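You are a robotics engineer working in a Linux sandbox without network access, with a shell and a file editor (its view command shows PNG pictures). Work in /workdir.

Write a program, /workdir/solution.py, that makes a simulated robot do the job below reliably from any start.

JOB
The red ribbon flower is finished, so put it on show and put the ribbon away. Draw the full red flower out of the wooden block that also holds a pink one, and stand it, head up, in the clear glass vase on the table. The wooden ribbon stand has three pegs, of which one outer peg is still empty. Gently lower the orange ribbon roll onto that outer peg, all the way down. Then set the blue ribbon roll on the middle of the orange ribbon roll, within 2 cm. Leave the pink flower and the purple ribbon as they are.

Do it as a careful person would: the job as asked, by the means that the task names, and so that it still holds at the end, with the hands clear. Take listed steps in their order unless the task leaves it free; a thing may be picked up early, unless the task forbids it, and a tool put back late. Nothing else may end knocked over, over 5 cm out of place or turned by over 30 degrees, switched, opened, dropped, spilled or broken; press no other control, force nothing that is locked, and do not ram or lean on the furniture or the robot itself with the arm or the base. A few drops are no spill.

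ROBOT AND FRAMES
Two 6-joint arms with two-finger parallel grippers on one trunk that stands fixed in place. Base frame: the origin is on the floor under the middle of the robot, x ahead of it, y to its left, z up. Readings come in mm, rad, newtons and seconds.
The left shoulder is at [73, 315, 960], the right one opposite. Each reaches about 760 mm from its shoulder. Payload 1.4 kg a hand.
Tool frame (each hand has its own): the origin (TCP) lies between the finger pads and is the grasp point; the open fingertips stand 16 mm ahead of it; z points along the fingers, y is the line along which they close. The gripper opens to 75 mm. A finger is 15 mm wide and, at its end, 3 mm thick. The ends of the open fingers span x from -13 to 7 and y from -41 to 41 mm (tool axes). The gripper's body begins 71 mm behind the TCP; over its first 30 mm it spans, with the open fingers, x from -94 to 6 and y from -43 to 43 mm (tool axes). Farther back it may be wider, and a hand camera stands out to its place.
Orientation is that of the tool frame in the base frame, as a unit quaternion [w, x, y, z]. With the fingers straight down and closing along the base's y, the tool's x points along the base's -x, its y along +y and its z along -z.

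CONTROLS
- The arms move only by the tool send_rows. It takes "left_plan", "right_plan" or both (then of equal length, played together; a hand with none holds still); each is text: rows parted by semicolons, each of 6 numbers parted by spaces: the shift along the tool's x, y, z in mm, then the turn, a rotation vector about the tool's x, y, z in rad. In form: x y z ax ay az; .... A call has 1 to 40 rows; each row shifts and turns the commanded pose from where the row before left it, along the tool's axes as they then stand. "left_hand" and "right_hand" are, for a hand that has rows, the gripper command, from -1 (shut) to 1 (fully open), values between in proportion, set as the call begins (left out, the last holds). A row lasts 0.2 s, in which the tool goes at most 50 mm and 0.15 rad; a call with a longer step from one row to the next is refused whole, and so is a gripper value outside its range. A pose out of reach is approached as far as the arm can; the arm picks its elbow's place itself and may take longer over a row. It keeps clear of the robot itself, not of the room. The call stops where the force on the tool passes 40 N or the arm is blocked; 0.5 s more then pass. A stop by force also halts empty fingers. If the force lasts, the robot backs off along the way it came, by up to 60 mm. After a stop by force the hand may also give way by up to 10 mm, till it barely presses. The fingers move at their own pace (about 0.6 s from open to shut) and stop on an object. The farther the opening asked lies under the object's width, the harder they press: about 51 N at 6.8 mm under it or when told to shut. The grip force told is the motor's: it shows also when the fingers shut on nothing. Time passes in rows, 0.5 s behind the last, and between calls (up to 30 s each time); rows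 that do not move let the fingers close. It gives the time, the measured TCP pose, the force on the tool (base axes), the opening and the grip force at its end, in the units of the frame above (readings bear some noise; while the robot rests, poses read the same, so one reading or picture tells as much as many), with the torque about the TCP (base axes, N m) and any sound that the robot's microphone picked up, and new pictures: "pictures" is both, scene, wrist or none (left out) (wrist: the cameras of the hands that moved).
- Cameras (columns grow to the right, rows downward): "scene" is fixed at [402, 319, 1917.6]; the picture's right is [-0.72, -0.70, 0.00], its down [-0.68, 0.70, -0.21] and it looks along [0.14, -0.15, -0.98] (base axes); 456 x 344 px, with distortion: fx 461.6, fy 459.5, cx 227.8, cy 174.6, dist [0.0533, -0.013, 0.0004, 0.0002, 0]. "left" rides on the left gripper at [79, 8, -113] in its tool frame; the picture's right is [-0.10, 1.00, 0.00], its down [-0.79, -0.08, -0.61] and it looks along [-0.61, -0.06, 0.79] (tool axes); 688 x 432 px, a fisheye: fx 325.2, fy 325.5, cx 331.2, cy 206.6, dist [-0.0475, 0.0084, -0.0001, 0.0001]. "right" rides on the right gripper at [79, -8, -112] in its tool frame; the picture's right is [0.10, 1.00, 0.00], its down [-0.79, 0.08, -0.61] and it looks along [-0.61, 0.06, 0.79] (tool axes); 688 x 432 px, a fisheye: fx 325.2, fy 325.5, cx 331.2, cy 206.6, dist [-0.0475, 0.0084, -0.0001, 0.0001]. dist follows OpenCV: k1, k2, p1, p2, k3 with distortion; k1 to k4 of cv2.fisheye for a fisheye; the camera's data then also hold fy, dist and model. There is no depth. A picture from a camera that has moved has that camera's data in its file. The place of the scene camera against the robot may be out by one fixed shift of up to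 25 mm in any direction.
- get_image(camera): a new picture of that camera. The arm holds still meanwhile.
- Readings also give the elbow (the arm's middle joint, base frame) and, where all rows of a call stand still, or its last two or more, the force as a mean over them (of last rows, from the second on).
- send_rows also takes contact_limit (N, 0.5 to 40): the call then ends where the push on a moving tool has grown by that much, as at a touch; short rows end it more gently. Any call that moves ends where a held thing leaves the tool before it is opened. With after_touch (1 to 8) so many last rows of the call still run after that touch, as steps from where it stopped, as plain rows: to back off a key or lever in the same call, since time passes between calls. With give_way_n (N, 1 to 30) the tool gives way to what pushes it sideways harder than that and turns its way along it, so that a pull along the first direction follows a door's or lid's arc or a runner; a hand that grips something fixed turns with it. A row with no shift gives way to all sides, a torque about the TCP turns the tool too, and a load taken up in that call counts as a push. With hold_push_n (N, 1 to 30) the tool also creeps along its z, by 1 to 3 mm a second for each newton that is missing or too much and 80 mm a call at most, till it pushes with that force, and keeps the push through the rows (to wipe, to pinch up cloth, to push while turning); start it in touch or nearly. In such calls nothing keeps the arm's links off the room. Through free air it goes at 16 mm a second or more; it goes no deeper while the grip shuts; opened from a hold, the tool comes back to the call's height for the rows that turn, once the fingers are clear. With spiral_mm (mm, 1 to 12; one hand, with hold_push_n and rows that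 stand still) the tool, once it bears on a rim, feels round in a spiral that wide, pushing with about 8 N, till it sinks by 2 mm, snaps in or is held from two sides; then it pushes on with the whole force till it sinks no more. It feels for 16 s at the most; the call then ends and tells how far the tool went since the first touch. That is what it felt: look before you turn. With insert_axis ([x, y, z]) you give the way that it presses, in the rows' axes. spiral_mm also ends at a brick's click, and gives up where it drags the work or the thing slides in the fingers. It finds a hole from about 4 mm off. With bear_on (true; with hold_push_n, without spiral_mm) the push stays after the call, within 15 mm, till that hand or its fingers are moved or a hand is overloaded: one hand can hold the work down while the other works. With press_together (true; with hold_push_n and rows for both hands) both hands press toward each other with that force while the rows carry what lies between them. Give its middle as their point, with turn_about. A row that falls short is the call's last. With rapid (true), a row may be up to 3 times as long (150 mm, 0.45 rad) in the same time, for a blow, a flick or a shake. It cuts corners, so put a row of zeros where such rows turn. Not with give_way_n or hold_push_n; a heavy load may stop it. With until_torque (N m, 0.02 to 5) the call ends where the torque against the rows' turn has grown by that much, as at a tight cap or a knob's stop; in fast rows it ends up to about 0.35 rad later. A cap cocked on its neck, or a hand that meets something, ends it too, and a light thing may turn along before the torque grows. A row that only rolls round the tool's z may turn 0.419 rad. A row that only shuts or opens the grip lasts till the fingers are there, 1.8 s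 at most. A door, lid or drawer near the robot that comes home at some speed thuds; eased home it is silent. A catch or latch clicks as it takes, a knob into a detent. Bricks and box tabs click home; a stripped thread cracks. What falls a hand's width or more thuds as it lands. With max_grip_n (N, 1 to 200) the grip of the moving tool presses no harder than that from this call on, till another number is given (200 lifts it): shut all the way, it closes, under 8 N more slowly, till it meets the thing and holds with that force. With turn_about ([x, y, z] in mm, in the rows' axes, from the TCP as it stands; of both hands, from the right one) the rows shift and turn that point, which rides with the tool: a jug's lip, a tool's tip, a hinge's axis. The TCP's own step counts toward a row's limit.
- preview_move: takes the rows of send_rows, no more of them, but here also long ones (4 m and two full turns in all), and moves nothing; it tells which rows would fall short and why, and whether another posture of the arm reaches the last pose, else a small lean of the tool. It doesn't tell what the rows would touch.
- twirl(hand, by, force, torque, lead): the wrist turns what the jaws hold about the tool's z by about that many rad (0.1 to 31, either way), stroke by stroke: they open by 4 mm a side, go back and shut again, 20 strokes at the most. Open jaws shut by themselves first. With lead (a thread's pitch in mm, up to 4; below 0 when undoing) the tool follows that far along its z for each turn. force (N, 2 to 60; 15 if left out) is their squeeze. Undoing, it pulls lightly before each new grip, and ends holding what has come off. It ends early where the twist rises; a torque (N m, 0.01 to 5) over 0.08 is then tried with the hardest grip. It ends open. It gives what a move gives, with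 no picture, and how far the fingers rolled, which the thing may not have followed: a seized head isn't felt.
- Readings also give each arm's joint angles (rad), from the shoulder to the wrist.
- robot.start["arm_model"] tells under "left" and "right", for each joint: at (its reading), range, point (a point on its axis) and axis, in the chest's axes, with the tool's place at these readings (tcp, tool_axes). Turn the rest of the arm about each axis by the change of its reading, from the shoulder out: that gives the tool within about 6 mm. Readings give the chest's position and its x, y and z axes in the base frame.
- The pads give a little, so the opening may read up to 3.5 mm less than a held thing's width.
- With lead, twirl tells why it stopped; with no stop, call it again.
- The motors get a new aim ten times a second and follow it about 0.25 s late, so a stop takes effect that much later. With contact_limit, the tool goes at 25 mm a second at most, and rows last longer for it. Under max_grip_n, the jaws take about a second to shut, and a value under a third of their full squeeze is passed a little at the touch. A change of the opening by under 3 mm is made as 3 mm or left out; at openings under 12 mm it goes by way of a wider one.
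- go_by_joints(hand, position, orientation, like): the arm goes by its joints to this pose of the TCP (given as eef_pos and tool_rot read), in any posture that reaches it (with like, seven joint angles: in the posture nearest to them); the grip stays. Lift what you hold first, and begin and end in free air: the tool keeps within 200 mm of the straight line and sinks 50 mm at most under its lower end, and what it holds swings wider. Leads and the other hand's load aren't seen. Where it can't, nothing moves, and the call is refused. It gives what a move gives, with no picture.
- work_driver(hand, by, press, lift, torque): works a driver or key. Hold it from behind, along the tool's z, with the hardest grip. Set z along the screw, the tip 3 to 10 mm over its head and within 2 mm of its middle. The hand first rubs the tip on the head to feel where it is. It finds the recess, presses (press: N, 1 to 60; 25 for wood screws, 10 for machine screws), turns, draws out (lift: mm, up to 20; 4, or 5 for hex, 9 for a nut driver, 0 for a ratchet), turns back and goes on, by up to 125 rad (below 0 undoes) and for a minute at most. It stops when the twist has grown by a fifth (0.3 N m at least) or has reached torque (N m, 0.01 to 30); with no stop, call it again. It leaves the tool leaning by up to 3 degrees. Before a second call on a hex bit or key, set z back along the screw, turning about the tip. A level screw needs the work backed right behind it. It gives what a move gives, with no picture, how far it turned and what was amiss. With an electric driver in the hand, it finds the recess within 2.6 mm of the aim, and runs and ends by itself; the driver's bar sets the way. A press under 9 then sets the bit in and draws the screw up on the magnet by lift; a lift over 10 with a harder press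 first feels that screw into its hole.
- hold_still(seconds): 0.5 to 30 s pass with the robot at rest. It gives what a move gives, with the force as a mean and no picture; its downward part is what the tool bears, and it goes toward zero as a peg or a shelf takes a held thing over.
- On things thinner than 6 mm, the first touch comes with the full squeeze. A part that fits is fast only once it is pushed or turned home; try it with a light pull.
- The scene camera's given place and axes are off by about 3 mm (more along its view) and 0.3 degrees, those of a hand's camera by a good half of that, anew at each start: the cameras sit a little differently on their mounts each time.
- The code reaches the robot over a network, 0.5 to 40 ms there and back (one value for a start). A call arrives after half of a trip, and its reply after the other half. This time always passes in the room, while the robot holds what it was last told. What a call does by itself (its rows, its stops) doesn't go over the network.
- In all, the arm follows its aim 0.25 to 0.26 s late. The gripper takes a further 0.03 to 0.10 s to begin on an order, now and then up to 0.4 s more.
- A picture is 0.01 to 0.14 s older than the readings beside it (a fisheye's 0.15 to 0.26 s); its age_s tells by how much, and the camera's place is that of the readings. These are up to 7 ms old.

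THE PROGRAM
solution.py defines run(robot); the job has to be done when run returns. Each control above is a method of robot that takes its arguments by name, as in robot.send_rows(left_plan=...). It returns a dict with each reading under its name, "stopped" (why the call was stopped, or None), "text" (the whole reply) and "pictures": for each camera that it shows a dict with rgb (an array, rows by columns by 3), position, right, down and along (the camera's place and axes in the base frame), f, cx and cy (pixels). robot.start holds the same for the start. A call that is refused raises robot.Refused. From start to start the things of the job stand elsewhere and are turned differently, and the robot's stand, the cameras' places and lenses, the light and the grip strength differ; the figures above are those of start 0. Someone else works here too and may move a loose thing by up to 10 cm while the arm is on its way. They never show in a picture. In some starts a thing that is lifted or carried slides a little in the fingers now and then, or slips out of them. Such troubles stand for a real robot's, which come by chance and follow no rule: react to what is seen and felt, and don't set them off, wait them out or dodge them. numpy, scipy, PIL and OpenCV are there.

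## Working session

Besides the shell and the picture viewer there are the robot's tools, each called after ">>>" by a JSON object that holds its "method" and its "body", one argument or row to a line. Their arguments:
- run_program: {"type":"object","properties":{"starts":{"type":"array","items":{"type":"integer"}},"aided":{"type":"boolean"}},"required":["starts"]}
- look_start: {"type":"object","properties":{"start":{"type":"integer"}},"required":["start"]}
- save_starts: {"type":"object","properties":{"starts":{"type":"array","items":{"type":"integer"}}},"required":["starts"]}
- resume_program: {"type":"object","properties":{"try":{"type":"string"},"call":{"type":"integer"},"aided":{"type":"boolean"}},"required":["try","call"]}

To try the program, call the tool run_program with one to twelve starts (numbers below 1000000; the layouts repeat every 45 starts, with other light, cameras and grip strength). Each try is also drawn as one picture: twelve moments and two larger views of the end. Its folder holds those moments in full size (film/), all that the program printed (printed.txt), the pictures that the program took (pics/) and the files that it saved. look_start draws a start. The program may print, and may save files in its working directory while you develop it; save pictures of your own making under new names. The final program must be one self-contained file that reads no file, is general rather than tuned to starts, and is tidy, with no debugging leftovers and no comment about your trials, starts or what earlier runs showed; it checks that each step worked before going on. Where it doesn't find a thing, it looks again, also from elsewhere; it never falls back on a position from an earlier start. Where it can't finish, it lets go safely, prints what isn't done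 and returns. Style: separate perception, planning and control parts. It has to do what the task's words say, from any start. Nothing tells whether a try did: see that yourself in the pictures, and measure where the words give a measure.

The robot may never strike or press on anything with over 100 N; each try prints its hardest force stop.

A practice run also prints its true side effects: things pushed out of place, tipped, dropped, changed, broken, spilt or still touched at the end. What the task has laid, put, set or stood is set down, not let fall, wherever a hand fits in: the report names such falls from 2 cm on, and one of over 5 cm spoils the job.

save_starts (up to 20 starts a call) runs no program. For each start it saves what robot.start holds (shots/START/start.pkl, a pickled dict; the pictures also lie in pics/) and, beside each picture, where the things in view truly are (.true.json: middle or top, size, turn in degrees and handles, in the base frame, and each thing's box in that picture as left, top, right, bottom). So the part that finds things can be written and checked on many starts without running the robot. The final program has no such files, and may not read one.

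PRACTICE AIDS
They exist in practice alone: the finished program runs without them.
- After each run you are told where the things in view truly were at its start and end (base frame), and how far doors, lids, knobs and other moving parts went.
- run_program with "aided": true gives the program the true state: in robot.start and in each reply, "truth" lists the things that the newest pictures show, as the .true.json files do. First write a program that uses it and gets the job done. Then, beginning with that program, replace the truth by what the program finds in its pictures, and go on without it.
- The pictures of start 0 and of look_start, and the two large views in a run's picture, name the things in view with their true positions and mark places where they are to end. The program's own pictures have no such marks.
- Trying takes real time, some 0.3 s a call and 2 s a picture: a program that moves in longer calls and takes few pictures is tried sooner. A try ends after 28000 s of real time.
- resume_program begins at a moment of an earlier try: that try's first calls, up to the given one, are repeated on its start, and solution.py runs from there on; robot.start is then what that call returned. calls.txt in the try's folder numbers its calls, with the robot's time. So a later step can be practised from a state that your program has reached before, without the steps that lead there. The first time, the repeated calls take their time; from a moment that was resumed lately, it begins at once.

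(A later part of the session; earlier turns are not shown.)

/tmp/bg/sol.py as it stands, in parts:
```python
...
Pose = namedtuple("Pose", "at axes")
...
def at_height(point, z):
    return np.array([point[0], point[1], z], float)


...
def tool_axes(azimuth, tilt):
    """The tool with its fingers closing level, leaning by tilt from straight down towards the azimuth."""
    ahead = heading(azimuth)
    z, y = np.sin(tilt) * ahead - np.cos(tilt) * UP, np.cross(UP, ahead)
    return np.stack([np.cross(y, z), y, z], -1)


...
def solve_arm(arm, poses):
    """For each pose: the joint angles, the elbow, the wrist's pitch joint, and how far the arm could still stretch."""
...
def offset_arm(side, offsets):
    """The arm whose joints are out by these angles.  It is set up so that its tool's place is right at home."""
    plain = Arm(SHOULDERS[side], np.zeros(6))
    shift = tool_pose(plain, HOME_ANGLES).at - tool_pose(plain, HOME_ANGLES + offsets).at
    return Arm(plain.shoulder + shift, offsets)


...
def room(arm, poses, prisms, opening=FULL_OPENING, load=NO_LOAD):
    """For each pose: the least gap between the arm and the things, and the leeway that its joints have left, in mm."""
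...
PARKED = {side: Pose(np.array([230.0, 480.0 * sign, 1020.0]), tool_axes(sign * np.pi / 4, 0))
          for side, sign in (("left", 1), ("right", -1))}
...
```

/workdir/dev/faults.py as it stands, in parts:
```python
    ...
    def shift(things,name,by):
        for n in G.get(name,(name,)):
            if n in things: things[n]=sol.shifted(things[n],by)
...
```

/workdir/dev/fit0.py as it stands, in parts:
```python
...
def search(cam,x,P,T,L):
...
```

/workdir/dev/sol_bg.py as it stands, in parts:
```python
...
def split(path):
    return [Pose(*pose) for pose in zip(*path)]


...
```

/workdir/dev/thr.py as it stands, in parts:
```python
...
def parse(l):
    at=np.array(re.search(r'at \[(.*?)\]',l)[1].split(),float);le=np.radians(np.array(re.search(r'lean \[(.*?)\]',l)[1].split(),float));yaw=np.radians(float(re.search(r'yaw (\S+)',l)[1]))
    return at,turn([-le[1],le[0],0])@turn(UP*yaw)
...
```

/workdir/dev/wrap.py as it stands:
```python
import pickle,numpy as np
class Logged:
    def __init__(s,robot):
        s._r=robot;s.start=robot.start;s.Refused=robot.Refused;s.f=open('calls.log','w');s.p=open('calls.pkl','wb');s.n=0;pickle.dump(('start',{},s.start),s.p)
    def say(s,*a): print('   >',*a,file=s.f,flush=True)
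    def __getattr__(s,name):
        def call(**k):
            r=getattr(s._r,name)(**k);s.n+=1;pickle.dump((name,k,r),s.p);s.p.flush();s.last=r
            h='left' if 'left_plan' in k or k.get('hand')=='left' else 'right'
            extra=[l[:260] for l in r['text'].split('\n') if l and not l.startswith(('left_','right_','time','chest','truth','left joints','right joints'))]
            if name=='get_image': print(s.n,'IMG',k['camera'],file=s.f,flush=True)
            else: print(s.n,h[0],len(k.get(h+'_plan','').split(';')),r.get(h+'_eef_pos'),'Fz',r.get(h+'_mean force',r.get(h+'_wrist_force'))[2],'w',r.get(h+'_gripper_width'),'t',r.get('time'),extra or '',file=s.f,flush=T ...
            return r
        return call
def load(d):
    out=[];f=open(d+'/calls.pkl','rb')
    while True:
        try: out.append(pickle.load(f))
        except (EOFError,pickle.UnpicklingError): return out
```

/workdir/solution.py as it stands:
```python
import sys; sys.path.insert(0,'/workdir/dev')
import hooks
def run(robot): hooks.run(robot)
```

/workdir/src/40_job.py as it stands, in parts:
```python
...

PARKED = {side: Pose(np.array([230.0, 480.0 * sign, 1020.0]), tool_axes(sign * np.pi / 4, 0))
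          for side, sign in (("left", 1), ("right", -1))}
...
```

View /workdir/view/a.png

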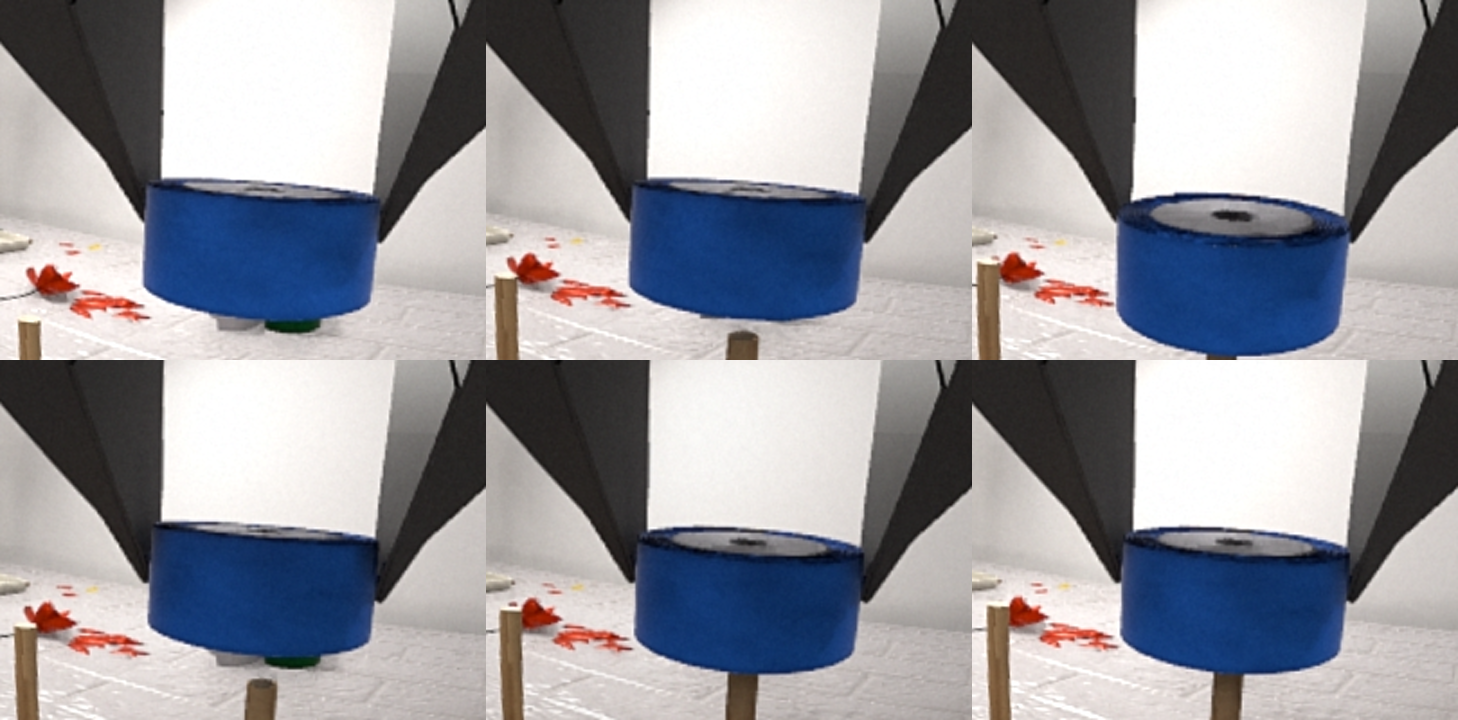

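```bash
cd /workdir; cat > dev/slides.py <<'E'
import glob,re,numpy as np,sys
n=0;out=[]
for f in sorted(glob.glob('runs/0[2-9]*_start*/calls.log')):
    prev=None;L=open(f).read().split('\n')
    if any('FAULT' in l.upper() or 'INJECT' in l.upper() for l in L): continue
    name='?';k=0
    for l in L:
        if '== pick_roll' in l: prev=None;name=l.split()[-1];k+=1
        m=re.search(r'M h (\S+) shift.*by \[(.*?)\] lag.*held \[(.*?)\]',l)
        if m:
            h=float(m[1]);held=np.array(m[3].split(),float);by=np.array(m[2].split(),float)
            if prev is None: first=held;n+=1
            elif np.linalg.norm(held-prev[1])>2.2 and h>-40: out.append((f.split('/')[1],name,k,prev[0],h,held-prev[1],held,by))
            prev=(h,held)
print(n,'carries')
np.set_printoptions(precision=1,suppress=True)
for o in out: print(*o)
E
python dev/slides.py | cut -c1-150 | tail -60; grep -l "not seen well\|slipped" runs/*/printed.txt
```

```text
199 carries
022_start66 orange 1 -17.8 -31.0 [-1.5  0.3  2.1] [ 9.9  2.5 16.8] [0.5 0.4]
022_start70 orange 1 11.6 12.2 [0.8 0.7 3.1] [15.3  2.3 16.8] [-1.  -3.3]
022_start70 orange 1 5.7 9.5 [-3.1 -0.2 -0.7] [14.5  1.7 13.6] [0.6 5.8]
022_start70 orange 1 6.9 -1.4 [0.2 0.5 3.1] [14.6  2.3 17. ] [ 0.3 -2. ]
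022_start70 orange 1 -1.4 -12.0 [-0.1 -0.6 -3.4] [14.5  1.7 13.6] [0.2 1.8]
022_start70 orange 1 -12.0 -20.2 [2.6 0.5 1.6] [17.1  2.2 15.2] [-0.4 -4.3]
024_start75 orange 1 0.3 -1.8 [ 2.5 -0.5  0. ] [16.9 -0.4 12.8] [ 1.  -2.3]
024_start75 orange 1 -1.8 -19.7 [ 1.4  0.8 -2.5] [18.3  0.4 10.3] [ 2.2 -4.5]
024_start75 orange 1 7.5 6.7 [ 1.4  0.  -1.9] [17.2  0.3  7.2] [ 0.3 -0.5]
024_start78 blue 2 13.3 3.9 [ 2.1 -0.2  1.2] [13.5  0.7 17.5] [ 1.2 -0.7]
027_start73 blue 2 11.8 -0.1 [3.8 0.  5.3] [13.2  1.1 22.2] [-0.2  1.5]
028_start90 orange 1 2.6 1.5 [-5.2 -1.3  4.2] [10.7 -0.2 13.4] [1.6 6.4]
028_start90 orange 1 25.5 17.4 [ 5.4  0.1 -1.6] [17.   0.3 10.4] [ -7.2 -18.6]
028_start90 orange 1 17.4 21.8 [-2.4  0.   0.7] [14.6  0.3 11.1] [5.4 9.8]
028_start90 orange 1 9.4 48.6 [-3.9 -1.4  4.4] [11.8 -0.2 13.3] [1.3 5.4]
028_start90 orange 1 48.6 25.6 [ 3.7  0.1 -1.7] [15.5 -0.1 11.6] [ -7.  -16.2]
028_start90 orange 1 -0.7 0.5 [-4.4 -1.3  3.9] [11.4 -0.4 13.4] [0.8 6.6]
028_start90 orange 1 0.5 3.8 [ 0.1  1.6 -1.6] [11.5  1.2 11.8] [-3.1  5. ]
028_start90 orange 1 4.2 6.4 [ 1.9 -0.3  1.3] [12.3  0.8 12.5] [ 0.2 -1.5]
028_start90 orange 1 -4.2 -2.0 [-2.2 -0.1 -2.2] [13.7  0.6  3.2] [1.3 8.4]
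028_start90 orange 1 -2.1 13.3 [ 1.4 -0.7  2.1] [14.6  0.5  4.1] [1.5 7.5]
028_start90 orange 1 1.4 -9.5 [ 0.3 -0.3 -4.6] [14.   0.5 -2.5] [1.8 3.5]
030_start116 blue 2 5.5 2.4 [ 1.9  0.3 -2.1] [19.4  0.7 13.9] [ 1.7 -4.5]
031_start225 blue 2 2.4 8.3 [3.1 0.1 2. ] [28.4  1.1 27.9] [0.9 2.8]
031_start90 blue 2 9.2 2.1 [ 2.5 -0.1  1.8] [19.6  1.4 21.3] [0.3 0.7]
031_start96 blue 2 9.7 2.8 [ 1.1 -0.3  3.4] [19.5  1.1 27.1] [-1.2  4. ]
034_start49 orange 1 16.0 23.4 [ 2.2 -0.1  0.5] [ 9.7  0.7 24.3] [0.3 0.2]
037_start4527 blue 2 26.0 4.5 [ 2.2 -0.2  4. ] [11.7  0.2 27.7] [ 0.7 -1.7]
037_start4527 blue 2 4.5 4.9 [2.8 0.  3.1] [14.5  0.2 30.8] [ 0.5 -1.4]
037_start4531 blue 2 11.6 24.6 [1.6 0.  2.5] [18.9  1.3 24.4] [-1.5  6.7]
037_start4571 blue 2 2.3 2.8 [ 4.4 -0.2  2.2] [18.   0.1 24.1] [ 0.2 -0.4]
037_start4571 blue 2 -28.4 -37.7 [ 1.7 -0.2  1.7] [19.6  0.3 25.5] [0.1 0.2]
041_start13506 blue 3 14.1 7.0 [1.9 0.2 1.5] [15.  -0.9 21.8] [-0.8  0.3]
041_start13510 blue 2 24.6 7.6 [1.5 0.1 3.9] [12.3 -0.8 27.4] [0.1 0.9]
runs/018_start11/printed.txt
runs/020_start0/printed.txt
runs/022_start63/printed.txt
runs/022_start70/printed.txt
runs/027_start0/printed.txt
runs/030_start96/printed.txt
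runs/034_start48/printed.txt
runs/034_start52/printed.txt
runs/034_start54/printed.txt
runs/039_start9026/printed.txt
runs/040_start9044/printed.txt
runs/041_start13506/printed.txt
```

```bash
cd /workdir; cat > dev/purchase.py <<'E'
import glob,re,numpy as np,sys
rows=[]
for f in sorted(glob.glob('runs/0[34]*_start*/calls.log')):
    L=open(f).read().split('\n');cur=None
    for l in L:
        m=re.search(r"plan_roll \('(\w+)', (?:np.float64\()?([\d.]+)",l)
        if m: tilt=float(m[2])
        if '== pick_roll' in l: cur=[f.split('/')[1],l.split()[-1],np.degrees(tilt),[],[]];rows.append(cur)
        m=re.search(r'M h (\S+) shift.*by \[(.*?)\] lag.*held \[(.*?)\]',l)
        if m and cur:
            h=float(m[1]);x,y,z=np.array(m[3].split(),float);s,c=np.sin(tilt),np.cos(tilt)
            p=min((16-z)/c,(7-x)/s)+24.3
            cur[3 if h>-3 else 4].append(p)
rows=[r for r in rows if r[3]]
for n in('orange','blue'):
    a=np.array([(r[3][0],min(r[3]),min(r[4] or [99])) for r in rows if r[1]==n]);print(n,len(a));print(np.percentile(a,[0,2,5,10,25,50,75,95],axis=0).T.round(1))
for r in rows:
    if min(r[3]+r[4])<8: print(r[0],r[1],'%.0f'%r[2],np.round(r[3],1)[:8],np.round(r[4],1)[[0,-1]] if r[4] else '')
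E
python dev/purchase.py | cut -c1-170; grep -h plan_roll runs/041_start13506/calls.log; sed -n 196,218p runs/041_start13506/calls.log | cut -c1-150
```

```text
orange 63
[[ 5.7  8.8  9.7 11.9 13.7 14.5 15.7 18.7]
 [ 5.7  6.6  9.5 11.4 13.3 14.3 15.5 18.4]
 [ 5.6  6.4  9.4 11.5 13.4 14.3 15.6 91.1]]
blue 60
[[ 3.8  8.4  9.3 10.9 13.7 14.5 15.4 16.5]
 [-2.5  6.   6.4  8.1 12.2 14.2 15.2 16. ]
 [-2.5  6.   6.2  7.7 12.5 14.2 15.4 16.6]]
030_start116 blue 50 [10.9 10.7 10.3 10.3 10.5 10.6  8.1  8.2] [8.  9.3]
031_start225 blue 54 [3.8 2.7 1.4 1.7 1.7 1.6 1.9 1.9] [-2.  -2.5]
031_start90 blue 54 [11.8 11.9 12.3 11.9 11.7 12.1 11.9 11.9] [8.5 8.5]
031_start96 blue 51 [9.  9.6 6.7 6.8 6.7 7.1 6.7 6.7] [6.2 7.3]
037_start4527 blue 36 [14.8  9.8  6.   6.3  6.4  5.9  6.3] [6.  6.9]
037_start4531 blue 44 [10.9  9.6  9.2  9.5  9.5  9.6  9.6  9.5] [6.6 6.2]
037_start4558 orange 44 [9.  8.  7.3 7.3 7.  6.3 6.  6.3] [7. 8.]
037_start4571 orange 49 [5.7 5.9 6.  6. ] [5.9 6. ]
037_start4571 blue 47 [15.4 15.1 15.3  9.3] [9.1 6.9]
038_start4536 orange 44 [8.8 8.3 8.3 8.8 8.5 8.5 8.6] [8.6 8.3]
041_start13506 blue 51 [8.2 8. ] 
   > plan_roll ('right', np.float64(0.8552113334772214))
   > plan_roll ('right', np.float64(0.8901179185171081))
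   > plan_roll ('right', np.float64(0.8901179185171081))
96 r 5 [587.6, -67.2, 907.7] Fz -0.66 w 74.9 t 158.7 
97 r 5 [545.6, 43.3, 852.5] Fz 1.2 w 74.9 t 160.3 
98 IMG right
   > fit_roll at [588.9  75.1 762.2] lean [-0.2 -0.2] yaw -8 sup 0.97
   > offs [-0.   0.6 -0.3 -2.  -0.5  0.6]
99 r 3 [574.2, 60.1, 835.0] Fz 1.0 w 74.9 t 161.9 
100 IMG right
   > fit_roll at [591.1  72.2 761.4] lean [ 0.  -0.1] yaw -12 sup 0.94
   > offs [-0.   0.6 -0.3 -2.  -0.5  0.6]
101 r 5 [586.1, 63.4, 810.6] Fz 1.0 w 74.9 t 163.6 
102 IMG right
   > fit_roll at [590.7  71.8 760.9] lean [ 0.2 -0.1] yaw -8 sup 0.95
   > offs [-0.   0.7 -0.3 -1.9 -0.6  0.6]
103 r 4 [588.8, 64.9, 794.2] Fz 2.6 w 74.9 t 165.2 
104 IMG right
   > fit_roll at [590.9  71.6 760.4] lean [ 0.2 -0.1] yaw -3 sup 0.88
   > offs [-0.1  0.7 -0.3 -1.9 -0.6  0.5]
105 r 3 [590.1, 65.1, 782.3] Fz 2.3 w 74.9 t 166.4 
106 r 5 [592.0, 66.2, 783.5] Fz 1.38 w 55.4 t 169.4 
107 r 8 [587.4, 62.4, 816.5] Fz -2.1 w 55.4 t 171.5 
108 IMG right
   > fit_held_roll at [586.2  67.1 792.8] lean [1.8 1.1] yaw -8 sup 0.86
   > == come_over_peg
```

```bash
cd /workdir; OMP_NUM_THREADS=1 python - <<'E'
import sys;sys.path.insert(0,'dev')
from sol import *
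np.set_printoptions(precision=2,suppress=True)
for side in PARKED:
    a=offset_arm(side,np.zeros(6));p=PARKED[side]
    for t in (0,0.1,0.2):
      for z in (1020,1000):
        q=Pose(at_height(p.at,z)[None],tool_axes((1 if side=='left' else -1)*np.pi/4,t)[None]);s=solve_arm(a,q)
        print(side,t,z,s[0][0],s[3],room(a,q,[]))
E
grep -h -c "out of reach" runs/04*/calls.log runs/038*/calls.log | tr '\n' ' '; cat dev/replay.py
```

```text
left 0 1020 [0.81 0.08 0.01 1.48 0.   0.02] [104.04] (array([93.66]), array([10.13]))
left 0 1000 [0.81 0.08 0.1  1.4  0.   0.02] [118.65] (array([84.79]), array([26.23]))
left 0.1 1020 [ 0.81 -0.01  0.09  1.39 -0.    0.03] [117.39] (array([94.13]), array([28.3]))
left 0.1 1000 [ 0.81 -0.02  0.18  1.31 -0.    0.03] [132.69] (array([85.26]), array([44.26]))
left 0.2 1020 [ 0.81 -0.1   0.17  1.3  -0.01  0.03] [131.72] (array([94.62]), array([46.67]))
left 0.2 1000 [ 0.81 -0.11  0.26  1.22 -0.01  0.03] [147.66] (array([85.74]), array([62.46]))
right 0 1020 [-0.81  0.08  0.01  1.48  0.   -0.02] [104.04] (array([93.66]), array([10.13]))
right 0 1000 [-0.81  0.08  0.1   1.4   0.   -0.02] [118.65] (array([84.79]), array([26.23]))
right 0.1 1020 [-0.81 -0.01  0.09  1.39  0.   -0.03] [117.39] (array([94.13]), array([28.3]))
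right 0.1 1000 [-0.81 -0.02  0.18  1.31  0.   -0.03] [132.69] (array([85.26]), array([44.26]))
right 0.2 1020 [-0.81 -0.1   0.17  1.3   0.01 -0.03] [131.72] (array([94.62]), array([46.67]))
right 0.2 1000 [-0.81 -0.11  0.26  1.22  0.01 -0.03] [147.66] (array([85.74]), array([62.46]))
0 1 0 0 0 0 0 0 0 0 0 0 0 0 0 0 0 0 """Smoke test: feeds the replies of a logged run to the present program, keeping in step by the pictures."""
import sys; sys.path.insert(0,'/workdir/dev')
import sol,hooks
from wrap import load
class End(BaseException): pass
class Replay:
    class Refused(Exception): pass
    def __init__(s,C): s.C=C;s.start=C[0][2];s.i=0;s.last=s.start
    def send_rows(s,**k):
        while s.i+1<len(s.C) and s.C[s.i+1][0]=='send_rows':
            grip='max_grip_n' in s.C[s.i+1][1]
            if grip and 'max_grip_n' not in k: break
            s.i+=1;s.last=s.C[s.i][2]
            if grip or 'max_grip_n' not in k: break
        return s.last
    def get_image(s,**k):
        s.i+=1
        while s.i<len(s.C) and s.C[s.i][0]!='get_image': s.last=s.C[s.i][2];s.i+=1
        if s.i>=len(s.C) or s.C[s.i][1]!=k: raise End
        for h in s.hands:
            if h.side==k['camera']: h.reply=s.last
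        return s.C[s.i][2]
if __name__=='__main__':
    R=Replay(load('/workdir/runs/'+sys.argv[1]));R.hands=[]
    init=sol.Hand.__init__
    def hi(s,*a): init(s,*a);R.hands.append(s)
    sol.Hand.__init__=hi
    if len(sys.argv)>2: hooks.install(lambda *a:print(R.i,*a))
    try: sol.run(R)
    except End: pass
    print('replayed',R.i,'of',len(R.C)-1)
```

```bash
cd /workdir; sed -i 's|tool_axes(sign \* np.pi / 4, 0))|tool_axes(sign * np.pi / 4, 0.2))|' src/40_job.py; grep -n "PARKED = " src/40_job.py; dev/build.sh; export OMP_NUM_THREADS=1; python dev/replay.py 038_start4534; time python dev/fake2.py '[2109,2182,2197,2201,2216]+list(range(3000,3045))' | cut -c1-200
```

```text
5:PARKED = {side: Pose(np.array([230.0, 480.0 * sign, 1020.0]), tool_axes(sign * np.pi / 4, 0.2))
replayed 136 of 136
3025 L10 lrr        gap -1 /draw_flow leeway 8 /draw_flow 
real	2m48.642s
user	5m32.455s
sys	0m0.133s
```

```bash
cd /workdir; cat src/[0-9]*.py > solution.py; cp solution.py dev/final_042.py; rm -rf src_042; cp -r src src_042; python -c "
import ast;t=ast.parse(open('solution.py').read());print('ok',len(open('solution.py').read().splitlines()))"; grep -n -E "open\(|pickle|truth|import " solution.py; python - <<'E'
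import random
random.seed()
L=[n for n in range(45) if n!=35];random.shuffle(L)
S=[n+45*random.randrange(450,20000) for n in L]
open('dev/final_starts.txt','w').write(str(S))
for i in range(0,44,11): print(S[i:i+11],[s%45 for s in S[i:i+11]])
E
```

```text
ok 1693
7:from collections import namedtuple
8:from functools import cached_property, partial
9:from itertools import combinations, product
11:import cv2
12:import numpy as np
13:from scipy.ndimage import map_coordinates
14:from scipy.spatial.transform import Rotation
[348222, 107160, 193198, 516606, 138853, 685933, 647221, 278156, 809294, 708749, 129739] [12, 15, 13, 6, 28, 43, 31, 11, 14, 44, 4]
[113155, 755062, 554671, 302111, 700445, 587058, 840878, 28388, 38568, 567444, 796654] [25, 7, 1, 26, 20, 33, 8, 38, 3, 39, 19]
[848695, 658599, 31208, 34286, 368431, 692190, 134527, 716860, 63692, 509340, 294644] [40, 24, 23, 41, 16, 0, 22, 10, 17, 30, 29]
[86211, 164493, 441291, 549394, 518297, 893657, 393207, 635270, 779922, 460432, 715149] [36, 18, 21, 34, 32, 2, 42, 5, 27, 37, 9]
```

>>> {"method": "run_program", "body": {
  "starts": [348222,107160,193198,516606,138853,685933,647221,278156,809294,708749,129739]
}}

```text
start 348222: the program ran to its end; ended at 230 s after 147 calls; force stops 0; side effects: none; picture: runs/042_start348222/film.png
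truly, at the start (base frame, mm): finished flower middle [671.0, 280.0, 868.0], turned -90.0 degrees; glass vase middle [557.0, 133.0, 825.0], turned -107.0 degrees; ribbon roll middle [565.0, -242.0, 772.0], turned -66.0 degrees; third ribbon stand peg top [680.0, -165.0, 776.0], turned -90.0 degrees; ribbon roll middle [534.0, -72.0, 772.0], turned 163.0 degrees; glued petal middle [489.0, 283.0, 954.0], its own corners [[496.0, 291.0, 949.0], [481.0, 293.0, 963.0], [479.0, 276.0, 962.0], [495.0, 274.0, 949.0]], 84% lying open; glued petal middle [496.0, 280.0, 965.0], its own corners [[500.0, 288.0, 958.0], [493.0, 288.0, 977.0], [493.0, 272.0, 977.0], [500.0, 272.0, 958.0]], 44% lying open; glued petal middle [505.0, 306.0, 954.0], its own corners [[515.0, 303.0, 949.0], [508.0, 318.0, 962.0], [493.0, 311.0, 962.0], [500.0, 296.0, 949.0]], 84% lying open; glued petal middle [501.0, 256.0, 954.0], its own corners [[498.0, 266.0, 948.0], [489.0, 254.0, 963.0], [503.0, 244.0, 963.0], [512.0, 258.0, 950.0]], 82% lying open; finished flower middle [521.0, 280.0, 868.0], turned -90.0 degrees; glued petal middle [516.0, 300.0, 966.0], its own corners [[524.0, 297.0, 959.0], [523.0, 303.0, 979.0], [507.0, 303.0, 978.0], [508.0, 296.0, 958.0]], 42% lying open; glued petal middle [515.0, 261.0, 966.0], its own corners [[507.0, 264.0, 958.0], [506.0, 258.0, 978.0], [522.0, 257.0, 979.0], [524.0, 263.0, 959.0]], 38% lying open; ribbon end middle [587.0, -231.0, 773.0], its own corners [[583.0, -264.0, 760.0], [566.0, -207.0, 760.0], [566.0, -207.0, 785.0], [583.0, -264.0, 785.0]], 16% lying open; glued petal middle [526.0, 254.0, 955.0], its own corners [[516.0, 257.0, 950.0], [521.0, 242.0, 964.0], [537.0, 248.0, 965.0], [532.0, 263.0, 951.0]], 81% lying open; glued petal middle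 [533.0, 303.0, 955.0], its own corners [[536.0, 292.0, 951.0], [545.0, 305.0, 965.0], [532.0, 315.0, 964.0], [523.0, 302.0, 950.0]], 78% lying open; glued petal middle [536.0, 280.0, 967.0], its own corners [[533.0, 272.0, 959.0], [539.0, 272.0, 979.0], [538.0, 288.0, 979.0], [533.0, 288.0, 959.0]], 37% lying open
truly, at the end (base frame, mm): finished flower middle [573.0, 135.0, 858.0], turned -31.0 degrees; glass vase middle [557.0, 133.0, 825.0], turned -107.0 degrees; ribbon roll middle [684.0, -164.0, 788.0], turned -77.0 degrees; third ribbon stand peg top [683.0, -165.0, 776.0], turned -89.0 degrees; ribbon roll middle [684.0, -165.0, 813.0], turned 156.0 degrees; glued petal middle [505.0, 306.0, 954.0], its own corners [[515.0, 303.0, 949.0], [508.0, 318.0, 962.0], [493.0, 311.0, 962.0], [500.0, 296.0, 949.0]], 84% lying open; glued petal middle [489.0, 283.0, 954.0], its own corners [[496.0, 291.0, 949.0], [481.0, 293.0, 963.0], [479.0, 276.0, 962.0], [495.0, 274.0, 949.0]], 84% lying open; glued petal middle [496.0, 280.0, 965.0], its own corners [[500.0, 288.0, 958.0], [493.0, 288.0, 977.0], [493.0, 272.0, 977.0], [500.0, 272.0, 958.0]], 44% lying open; glued petal middle [516.0, 300.0, 966.0], its own corners [[524.0, 297.0, 959.0], [523.0, 303.0, 979.0], [507.0, 303.0, 978.0], [508.0, 296.0, 958.0]], 42% lying open; glued petal middle [533.0, 303.0, 955.0], its own corners [[536.0, 292.0, 951.0], [545.0, 305.0, 965.0], [532.0, 315.0, 964.0], [523.0, 302.0, 950.0]], 78% lying open; glued petal middle [501.0, 256.0, 954.0], its own corners [[498.0, 266.0, 948.0], [489.0, 254.0, 963.0], [503.0, 244.0, 963.0], [512.0, 258.0, 950.0]], 82% lying open; glued petal middle [515.0, 261.0, 966.0], its own corners [[507.0, 264.0, 958.0], [506.0, 258.0, 978.0],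 [522.0, 257.0, 979.0], [524.0, 263.0, 959.0]], 38% lying open; glued petal middle [536.0, 280.0, 967.0], its own corners [[533.0, 272.0, 959.0], [539.0, 272.0, 979.0], [538.0, 288.0, 979.0], [533.0, 288.0, 959.0]], 37% lying open; finished flower middle [521.0, 280.0, 868.0], turned -90.0 degrees; glued petal middle [526.0, 254.0, 955.0], its own corners [[516.0, 257.0, 950.0], [521.0, 242.0, 964.0], [537.0, 248.0, 965.0], [532.0, 263.0, 951.0]], 81% lying open; glued petal middle [545.0, 276.0, 956.0], its own corners [[537.0, 269.0, 950.0], [552.0, 267.0, 965.0], [554.0, 283.0, 966.0], [540.0, 285.0, 950.0]], 80% lying open

start 107160: the program ran to its end; ended at 212 s after 135 calls; force stops 0; side effects: none; picture: runs/042_start107160/film.png
truly, at the start (base frame, mm): finished flower middle [571.0, 280.0, 868.0], turned -90.0 degrees; glass vase middle [547.0, 161.0, 825.0], turned -169.0 degrees; ribbon roll middle [423.0, -234.0, 772.0], turned 46.0 degrees; third ribbon stand peg top [580.0, -165.0, 776.0], turned -90.0 degrees; ribbon roll middle [480.0, -18.0, 772.0], turned 145.0 degrees; glued petal middle [405.0, 306.0, 954.0], its own corners [[415.0, 303.0, 949.0], [408.0, 318.0, 962.0], [393.0, 311.0, 962.0], [400.0, 296.0, 949.0]], 84% lying open; finished flower middle [421.0, 280.0, 868.0], turned -90.0 degrees; glued petal middle [433.0, 303.0, 955.0], its own corners [[436.0, 292.0, 951.0], [445.0, 305.0, 965.0], [432.0, 315.0, 964.0], [423.0, 302.0, 950.0]], 78% lying open; ribbon end middle [405.0, -217.0, 773.0], its own corners [[436.0, -209.0, 760.0], [390.0, -246.0, 760.0], [390.0, -246.0, 785.0], [436.0, -209.0, 785.0]], 16% lying open; glued petal middle [416.0, 300.0, 966.0], its own corners [[424.0, 297.0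, 959.0], [423.0, 303.0, 979.0], [407.0, 303.0, 978.0], [408.0, 296.0, 958.0]], 42% lying open; glued petal middle [389.0, 283.0, 954.0], its own corners [[396.0, 291.0, 949.0], [381.0, 293.0, 963.0], [379.0, 276.0, 962.0], [395.0, 274.0, 949.0]], 84% lying open; glued petal middle [396.0, 280.0, 965.0], its own corners [[400.0, 288.0, 958.0], [393.0, 288.0, 977.0], [393.0, 272.0, 977.0], [400.0, 272.0, 958.0]], 44% lying open; glued petal middle [436.0, 280.0, 967.0], its own corners [[433.0, 272.0, 959.0], [439.0, 272.0, 979.0], [438.0, 288.0, 979.0], [433.0, 288.0, 959.0]], 37% lying open; glued petal middle [445.0, 276.0, 956.0], its own corners [[437.0, 269.0, 950.0], [452.0, 267.0, 965.0], [454.0, 283.0, 966.0], [440.0, 285.0, 950.0]], 80% lying open; glued petal middle [401.0, 256.0, 954.0], its own corners [[398.0, 266.0, 948.0], [389.0, 254.0, 963.0], [403.0, 244.0, 963.0], [412.0, 258.0, 950.0]], 82% lying open; glued petal middle [415.0, 261.0, 966.0], its own corners [[407.0, 264.0, 958.0], [406.0, 258.0, 978.0], [422.0, 257.0, 979.0], [424.0, 263.0, 959.0]], 38% lying open
truly, at the end (base frame, mm): finished flower middle [562.0, 164.0, 858.0], turned -29.0 degrees; glass vase middle [545.0, 162.0, 825.0], turned -172.0 degrees; ribbon roll middle [581.0, -166.0, 788.0], turned 108.0 degrees; third ribbon stand peg top [580.0, -165.0, 776.0], turned -90.0 degrees; ribbon roll middle [580.0, -166.0, 813.0], turned 152.0 degrees; glued petal middle [405.0, 306.0, 954.0], its own corners [[415.0, 303.0, 949.0], [408.0, 318.0, 962.0], [393.0, 311.0, 962.0], [400.0, 296.0, 949.0]], 84% lying open; glued petal middle [389.0, 283.0, 954.0], its own corners [[396.0, 291.0, 949.0], [381.0, 293.0, 963.0], [379.0, 276.0, 962.0], [395.0, 274.0, 949.0]], 84% lying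 open; glued petal middle [416.0, 300.0, 966.0], its own corners [[424.0, 297.0, 959.0], [423.0, 303.0, 979.0], [407.0, 303.0, 978.0], [408.0, 296.0, 958.0]], 42% lying open; glued petal middle [396.0, 280.0, 965.0], its own corners [[400.0, 288.0, 958.0], [393.0, 288.0, 977.0], [393.0, 272.0, 977.0], [400.0, 272.0, 958.0]], 44% lying open; glued petal middle [433.0, 303.0, 955.0], its own corners [[436.0, 292.0, 951.0], [445.0, 305.0, 965.0], [432.0, 315.0, 964.0], [423.0, 302.0, 950.0]], 78% lying open; glued petal middle [401.0, 256.0, 954.0], its own corners [[398.0, 266.0, 948.0], [389.0, 254.0, 963.0], [403.0, 244.0, 963.0], [412.0, 258.0, 950.0]], 82% lying open; glued petal middle [436.0, 280.0, 967.0], its own corners [[433.0, 272.0, 959.0], [439.0, 272.0, 979.0], [438.0, 288.0, 979.0], [433.0, 288.0, 959.0]], 37% lying open; glued petal middle [415.0, 261.0, 966.0], its own corners [[407.0, 264.0, 958.0], [406.0, 258.0, 978.0], [422.0, 257.0, 979.0], [424.0, 263.0, 959.0]], 38% lying open; finished flower middle [421.0, 280.0, 868.0], turned -90.0 degrees; glued petal middle [445.0, 276.0, 956.0], its own corners [[437.0, 269.0, 950.0], [452.0, 267.0, 965.0], [454.0, 283.0, 966.0], [440.0, 285.0, 950.0]], 80% lying open; glued petal middle [426.0, 254.0, 955.0], its own corners [[416.0, 257.0, 950.0], [421.0, 242.0, 964.0], [437.0, 248.0, 965.0], [432.0, 263.0, 951.0]], 81% lying open

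start 193198: the program ran to its end; ended at 233 s after 148 calls; force stops 0; side effects: none; picture: runs/042_start193198/film.png
truly, at the start (base frame, mm): finished flower middle [671.0, 280.0, 868.0], turned -90.0 degrees; glass vase middle [564.0, 55.0, 825.0], turned -112.0 degrees; ribbon roll middle [586.0, -196.0, 772.0], turned 135.0 degrees; third ribbon stand peg top [680.0, -165.0, 776.0], turned -90.0 degrees; ribbon roll middle [541.0, -77.0, 772.0], turned -128.0 degrees; glued petal middle [489.0, 283.0, 954.0], its own corners [[496.0, 291.0, 949.0], [481.0, 293.0, 963.0], [479.0, 276.0, 962.0], [495.0, 274.0, 949.0]], 84% lying open; glued petal middle [496.0, 280.0, 965.0], its own corners [[500.0, 288.0, 958.0], [493.0, 288.0, 977.0], [493.0, 272.0, 977.0], [500.0, 272.0, 958.0]], 44% lying open; glued petal middle [505.0, 306.0, 954.0], its own corners [[515.0, 303.0, 949.0], [508.0, 318.0, 962.0], [493.0, 311.0, 962.0], [500.0, 296.0, 949.0]], 84% lying open; glued petal middle [501.0, 256.0, 954.0], its own corners [[498.0, 266.0, 948.0], [489.0, 254.0, 963.0], [503.0, 244.0, 963.0], [512.0, 258.0, 950.0]], 82% lying open; finished flower middle [521.0, 280.0, 868.0], turned -90.0 degrees; ribbon end middle [569.0, -214.0, 773.0], its own corners [[562.0, -182.0, 760.0], [597.0, -229.0, 760.0], [597.0, -229.0, 785.0], [562.0, -182.0, 785.0]], 16% lying open; glued petal middle [516.0, 300.0, 966.0], its own corners [[524.0, 297.0, 959.0], [523.0, 303.0, 979.0], [507.0, 303.0, 978.0], [508.0, 296.0, 958.0]], 42% lying open; glued petal middle [515.0, 261.0, 966.0], its own corners [[507.0, 264.0, 958.0], [506.0, 258.0, 978.0], [522.0, 257.0, 979.0], [524.0, 263.0, 959.0]], 38% lying open; glued petal middle [526.0, 254.0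, 955.0], its own corners [[516.0, 257.0, 950.0], [521.0, 242.0, 964.0], [537.0, 248.0, 965.0], [532.0, 263.0, 951.0]], 81% lying open; glued petal middle [533.0, 303.0, 955.0], its own corners [[536.0, 292.0, 951.0], [545.0, 305.0, 965.0], [532.0, 315.0, 964.0], [523.0, 302.0, 950.0]], 78% lying open; glued petal middle [536.0, 280.0, 967.0], its own corners [[533.0, 272.0, 959.0], [539.0, 272.0, 979.0], [538.0, 288.0, 979.0], [533.0, 288.0, 959.0]], 37% lying open
truly, at the end (base frame, mm): finished flower middle [579.0, 49.0, 858.0], turned -67.0 degrees; glass vase middle [564.0, 55.0, 825.0], turned -112.0 degrees; ribbon roll middle [685.0, -165.0, 788.0], turned 105.0 degrees; third ribbon stand peg top [684.0, -165.0, 776.0], turned -89.0 degrees; ribbon roll middle [685.0, -165.0, 813.0], turned 178.0 degrees; glued petal middle [504.0, 306.0, 954.0], its own corners [[515.0, 303.0, 949.0], [508.0, 318.0, 962.0], [493.0, 311.0, 962.0], [500.0, 296.0, 949.0]], 86% lying open; glued petal middle [489.0, 283.0, 954.0], its own corners [[496.0, 291.0, 949.0], [481.0, 293.0, 963.0], [478.0, 276.0, 962.0], [495.0, 274.0, 949.0]], 86% lying open; glued petal middle [496.0, 280.0, 965.0], its own corners [[500.0, 288.0, 958.0], [493.0, 288.0, 977.0], [493.0, 272.0, 977.0], [500.0, 272.0, 958.0]], 44% lying open; glued petal middle [516.0, 300.0, 966.0], its own corners [[524.0, 297.0, 959.0], [523.0, 303.0, 979.0], [507.0, 302.0, 978.0], [508.0, 296.0, 958.0]], 41% lying open; glued petal middle [533.0, 303.0, 955.0], its own corners [[536.0, 292.0, 951.0], [545.0, 305.0, 965.0], [531.0, 315.0, 964.0], [523.0, 302.0, 950.0]], 77% lying open; glued petal middle [501.0, 256.0, 954.0], its own corners [[498.0, 266.0, 948.0], [489.0, 254.0, 963.0], [503.0, 244.0, 963.0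], [512.0, 258.0, 950.0]], 83% lying open; glued petal middle [515.0, 261.0, 966.0], its own corners [[507.0, 264.0, 958.0], [506.0, 258.0, 978.0], [522.0, 257.0, 979.0], [524.0, 263.0, 959.0]], 39% lying open; glued petal middle [536.0, 280.0, 967.0], its own corners [[533.0, 272.0, 959.0], [539.0, 272.0, 979.0], [538.0, 288.0, 979.0], [533.0, 288.0, 959.0]], 38% lying open; finished flower middle [520.0, 280.0, 868.0], turned -90.0 degrees; glued petal middle [526.0, 254.0, 955.0], its own corners [[516.0, 257.0, 950.0], [521.0, 242.0, 964.0], [536.0, 248.0, 965.0], [532.0, 263.0, 951.0]], 80% lying open; glued petal middle [544.0, 276.0, 956.0], its own corners [[537.0, 269.0, 950.0], [552.0, 267.0, 965.0], [554.0, 283.0, 966.0], [540.0, 285.0, 950.0]], 80% lying open

start 516606: the program ran to its end; ended at 213 s after 135 calls; force stops 0; side effects: none; picture: runs/042_start516606/film.png
truly, at the start (base frame, mm): finished flower middle [671.0, 380.0, 868.0], turned -90.0 degrees; glass vase middle [524.0, 219.0, 825.0], turned 127.0 degrees; ribbon roll middle [577.0, -138.0, 772.0], turned -9.0 degrees; third ribbon stand peg top [680.0, -65.0, 776.0], turned -90.0 degrees; ribbon roll middle [591.0, 74.0, 772.0], turned -2.0 degrees; glued petal middle [505.0, 406.0, 954.0], its own corners [[515.0, 403.0, 949.0], [508.0, 418.0, 962.0], [493.0, 411.0, 962.0], [500.0, 396.0, 949.0]], 84% lying open; glued petal middle [489.0, 383.0, 954.0], its own corners [[496.0, 391.0, 949.0], [481.0, 393.0, 963.0], [479.0, 376.0, 962.0], [495.0, 374.0, 949.0]], 84% lying open; ribbon end middle [580.0, -114.0, 773.0], its own corners [[605.0, -135.0, 760.0], [549.0, -118.0, 760.0], [548.0, -118.0, 785.0], [605.0, -135.0, 785.0]], 16% lying open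; glued petal middle [496.0, 380.0, 965.0], its own corners [[500.0, 388.0, 958.0], [493.0, 388.0, 977.0], [493.0, 372.0, 977.0], [500.0, 372.0, 958.0]], 44% lying open; glued petal middle [516.0, 400.0, 966.0], its own corners [[524.0, 397.0, 959.0], [523.0, 403.0, 979.0], [507.0, 403.0, 978.0], [508.0, 396.0, 958.0]], 42% lying open; finished flower middle [521.0, 380.0, 868.0], turned -90.0 degrees; glued petal middle [533.0, 403.0, 955.0], its own corners [[536.0, 392.0, 951.0], [545.0, 405.0, 965.0], [532.0, 415.0, 964.0], [523.0, 402.0, 950.0]], 78% lying open; glued petal middle [501.0, 356.0, 954.0], its own corners [[498.0, 366.0, 948.0], [489.0, 354.0, 963.0], [503.0, 344.0, 963.0], [512.0, 358.0, 950.0]], 82% lying open; glued petal middle [515.0, 361.0, 966.0], its own corners [[507.0, 364.0, 958.0], [506.0, 358.0, 978.0], [522.0, 357.0, 979.0], [524.0, 363.0, 959.0]], 38% lying open; glued petal middle [536.0, 380.0, 967.0], its own corners [[533.0, 372.0, 959.0], [539.0, 372.0, 979.0], [538.0, 388.0, 979.0], [533.0, 388.0, 959.0]], 37% lying open; glued petal middle [526.0, 354.0, 955.0], its own corners [[516.0, 357.0, 950.0], [521.0, 342.0, 964.0], [537.0, 348.0, 965.0], [532.0, 363.0, 951.0]], 81% lying open
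truly, at the end (base frame, mm): finished flower middle [540.0, 221.0, 858.0], turned -28.0 degrees; glass vase middle [524.0, 219.0, 825.0], turned 127.0 degrees; ribbon roll middle [680.0, -66.0, 789.0], turned -72.0 degrees; third ribbon stand peg top [681.0, -65.0, 776.0], turned -90.0 degrees; ribbon roll middle [682.0, -65.0, 814.0], turned -17.0 degrees; glued petal middle [488.0, 383.0, 954.0], its own corners [[495.0, 391.0, 949.0], [480.0, 392.0, 962.0], [477.0, 376.0, 962.0], [494.0, 374.0, 949.0]], 84% lying open; glued petal middle [495.0, 380.0, 965.0], its own corners [[499.0, 388.0, 958.0], [492.0, 388.0, 977.0], [492.0, 372.0, 977.0], [499.0, 372.0, 958.0]], 43% lying open; glued petal middle [504.0, 406.0, 954.0], its own corners [[514.0, 403.0, 949.0], [507.0, 418.0, 962.0], [492.0, 411.0, 962.0], [499.0, 396.0, 949.0]], 82% lying open; glued petal middle [515.0, 399.0, 966.0], its own corners [[523.0, 396.0, 959.0], [522.0, 403.0, 979.0], [506.0, 402.0, 978.0], [507.0, 396.0, 958.0]], 40% lying open; glued petal middle [500.0, 356.0, 954.0], its own corners [[497.0, 366.0, 948.0], [488.0, 354.0, 963.0], [502.0, 344.0, 963.0], [511.0, 357.0, 950.0]], 83% lying open; glued petal middle [514.0, 361.0, 966.0], its own corners [[506.0, 364.0, 958.0], [505.0, 358.0, 978.0], [521.0, 357.0, 979.0], [523.0, 363.0, 959.0]], 38% lying open; glued petal middle [532.0, 402.0, 956.0], its own corners [[535.0, 392.0, 951.0], [544.0, 405.0, 965.0], [531.0, 414.0, 964.0], [522.0, 402.0, 950.0]], 78% lying open; glued petal middle [535.0, 380.0, 967.0], its own corners [[532.0, 372.0, 959.0], [538.0, 372.0, 979.0], [537.0, 388.0, 979.0], [532.0, 388.0, 959.0]], 39% lying open; glued petal middle [525.0, 354.0, 955.0], its own corners [[515.0, 357.0, 950.0], [520.0,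 342.0, 964.0], [535.0, 348.0, 965.0], [531.0, 363.0, 951.0]], 81% lying open; finished flower middle [520.0, 380.0, 868.0], turned -90.0 degrees; glued petal middle [544.0, 376.0, 956.0], its own corners [[536.0, 369.0, 950.0], [551.0, 366.0, 965.0], [553.0, 383.0, 966.0], [539.0, 385.0, 950.0]], 80% lying open

start 138853: the program ran to its end; ended at 230 s after 142 calls; force stops 0; side effects: none; picture: runs/042_start138853/film.png
truly, at the start (base frame, mm): finished flower middle [621.0, 230.0, 868.0], turned -90.0 degrees; glass vase middle [615.0, 76.0, 825.0], turned 62.0 degrees; ribbon roll middle [478.0, -293.0, 772.0], turned 26.0 degrees; third ribbon stand peg top [630.0, -215.0, 776.0], turned -90.0 degrees; ribbon roll middle [466.0, -171.0, 772.0], turned -155.0 degrees; ribbon end middle [466.0, -271.0, 773.0], its own corners [[499.0, -274.0, 760.0], [443.0, -293.0, 760.0], [443.0, -293.0, 785.0], [499.0, -274.0, 785.0]], 16% lying open; ribbon end middle [453.0, -196.0, 773.0], its own corners [[440.0, -183.0, 760.0], [470.0, -204.0, 760.0], [470.0, -204.0, 785.0], [440.0, -183.0, 785.0]], 17% lying open; glued petal middle [439.0, 233.0, 954.0], its own corners [[446.0, 241.0, 949.0], [431.0, 243.0, 963.0], [429.0, 226.0, 962.0], [445.0, 224.0, 949.0]], 84% lying open; glued petal middle [455.0, 256.0, 954.0], its own corners [[465.0, 253.0, 949.0], [458.0, 268.0, 962.0], [443.0, 261.0, 962.0], [450.0, 246.0, 949.0]], 84% lying open; glued petal middle [446.0, 230.0, 965.0], its own corners [[450.0, 238.0, 958.0], [443.0, 238.0, 977.0], [443.0, 222.0, 977.0], [450.0, 222.0, 958.0]], 44% lying open; finished flower middle [471.0, 230.0, 868.0], turned -90.0 degrees; glued petal middle [466.0, 250.0, 966.0], its own corners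 [[474.0, 247.0, 959.0], [473.0, 253.0, 979.0], [457.0, 253.0, 978.0], [458.0, 246.0, 958.0]], 42% lying open; glued petal middle [451.0, 206.0, 954.0], its own corners [[448.0, 216.0, 948.0], [439.0, 204.0, 963.0], [453.0, 194.0, 963.0], [462.0, 208.0, 950.0]], 82% lying open; glued petal middle [483.0, 253.0, 955.0], its own corners [[486.0, 242.0, 951.0], [495.0, 255.0, 965.0], [482.0, 265.0, 964.0], [473.0, 252.0, 950.0]], 78% lying open; glued petal middle [465.0, 211.0, 966.0], its own corners [[457.0, 214.0, 958.0], [456.0, 208.0, 978.0], [472.0, 207.0, 979.0], [474.0, 213.0, 959.0]], 38% lying open; glued petal middle [476.0, 204.0, 955.0], its own corners [[466.0, 207.0, 950.0], [471.0, 192.0, 964.0], [487.0, 198.0, 965.0], [482.0, 213.0, 951.0]], 81% lying open
truly, at the end (base frame, mm): finished flower middle [632.0, 79.0, 858.0], turned -34.0 degrees; glass vase middle [617.0, 75.0, 825.0], turned 62.0 degrees; ribbon roll middle [630.0, -217.0, 788.0], turned 116.0 degrees; third ribbon stand peg top [630.0, -216.0, 776.0], turned -90.0 degrees; ribbon roll middle [629.0, -217.0, 813.0], turned -161.0 degrees; glued petal middle [454.0, 256.0, 954.0], its own corners [[465.0, 253.0, 949.0], [458.0, 268.0, 962.0], [443.0, 261.0, 962.0], [450.0, 246.0, 949.0]], 86% lying open; glued petal middle [439.0, 233.0, 954.0], its own corners [[446.0, 241.0, 949.0], [431.0, 243.0, 963.0], [428.0, 226.0, 962.0], [445.0, 224.0, 949.0]], 86% lying open; glued petal middle [466.0, 250.0, 966.0], its own corners [[474.0, 247.0, 959.0], [473.0, 253.0, 979.0], [457.0, 252.0, 978.0], [458.0, 246.0, 958.0]], 41% lying open; glued petal middle [446.0, 230.0, 965.0], its own corners [[450.0, 238.0, 958.0], [443.0, 238.0, 977.0], [443.0, 222.0, 977.0], [450.0, 222.0, 958.0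]], 44% lying open; glued petal middle [483.0, 253.0, 955.0], its own corners [[486.0, 242.0, 951.0], [495.0, 255.0, 965.0], [481.0, 265.0, 964.0], [473.0, 252.0, 950.0]], 78% lying open; glued petal middle [451.0, 206.0, 954.0], its own corners [[448.0, 216.0, 948.0], [439.0, 204.0, 963.0], [453.0, 194.0, 963.0], [462.0, 208.0, 950.0]], 83% lying open; glued petal middle [486.0, 230.0, 967.0], its own corners [[483.0, 222.0, 959.0], [489.0, 222.0, 979.0], [488.0, 238.0, 979.0], [483.0, 238.0, 959.0]], 37% lying open; glued petal middle [465.0, 211.0, 966.0], its own corners [[457.0, 214.0, 958.0], [456.0, 208.0, 978.0], [472.0, 207.0, 979.0], [474.0, 213.0, 959.0]], 39% lying open; finished flower middle [470.0, 230.0, 868.0], turned -90.0 degrees; glued petal middle [494.0, 226.0, 956.0], its own corners [[487.0, 219.0, 950.0], [502.0, 217.0, 965.0], [504.0, 233.0, 966.0], [490.0, 235.0, 950.0]], 80% lying open; glued petal middle [476.0, 204.0, 955.0], its own corners [[466.0, 207.0, 950.0], [471.0, 192.0, 964.0], [486.0, 198.0, 965.0], [482.0, 213.0, 951.0]], 81% lying open

start 685933: the program ran to its end; ended at 217 s after 140 calls; force stops 0; side effects: none; picture: runs/042_start685933/film.png
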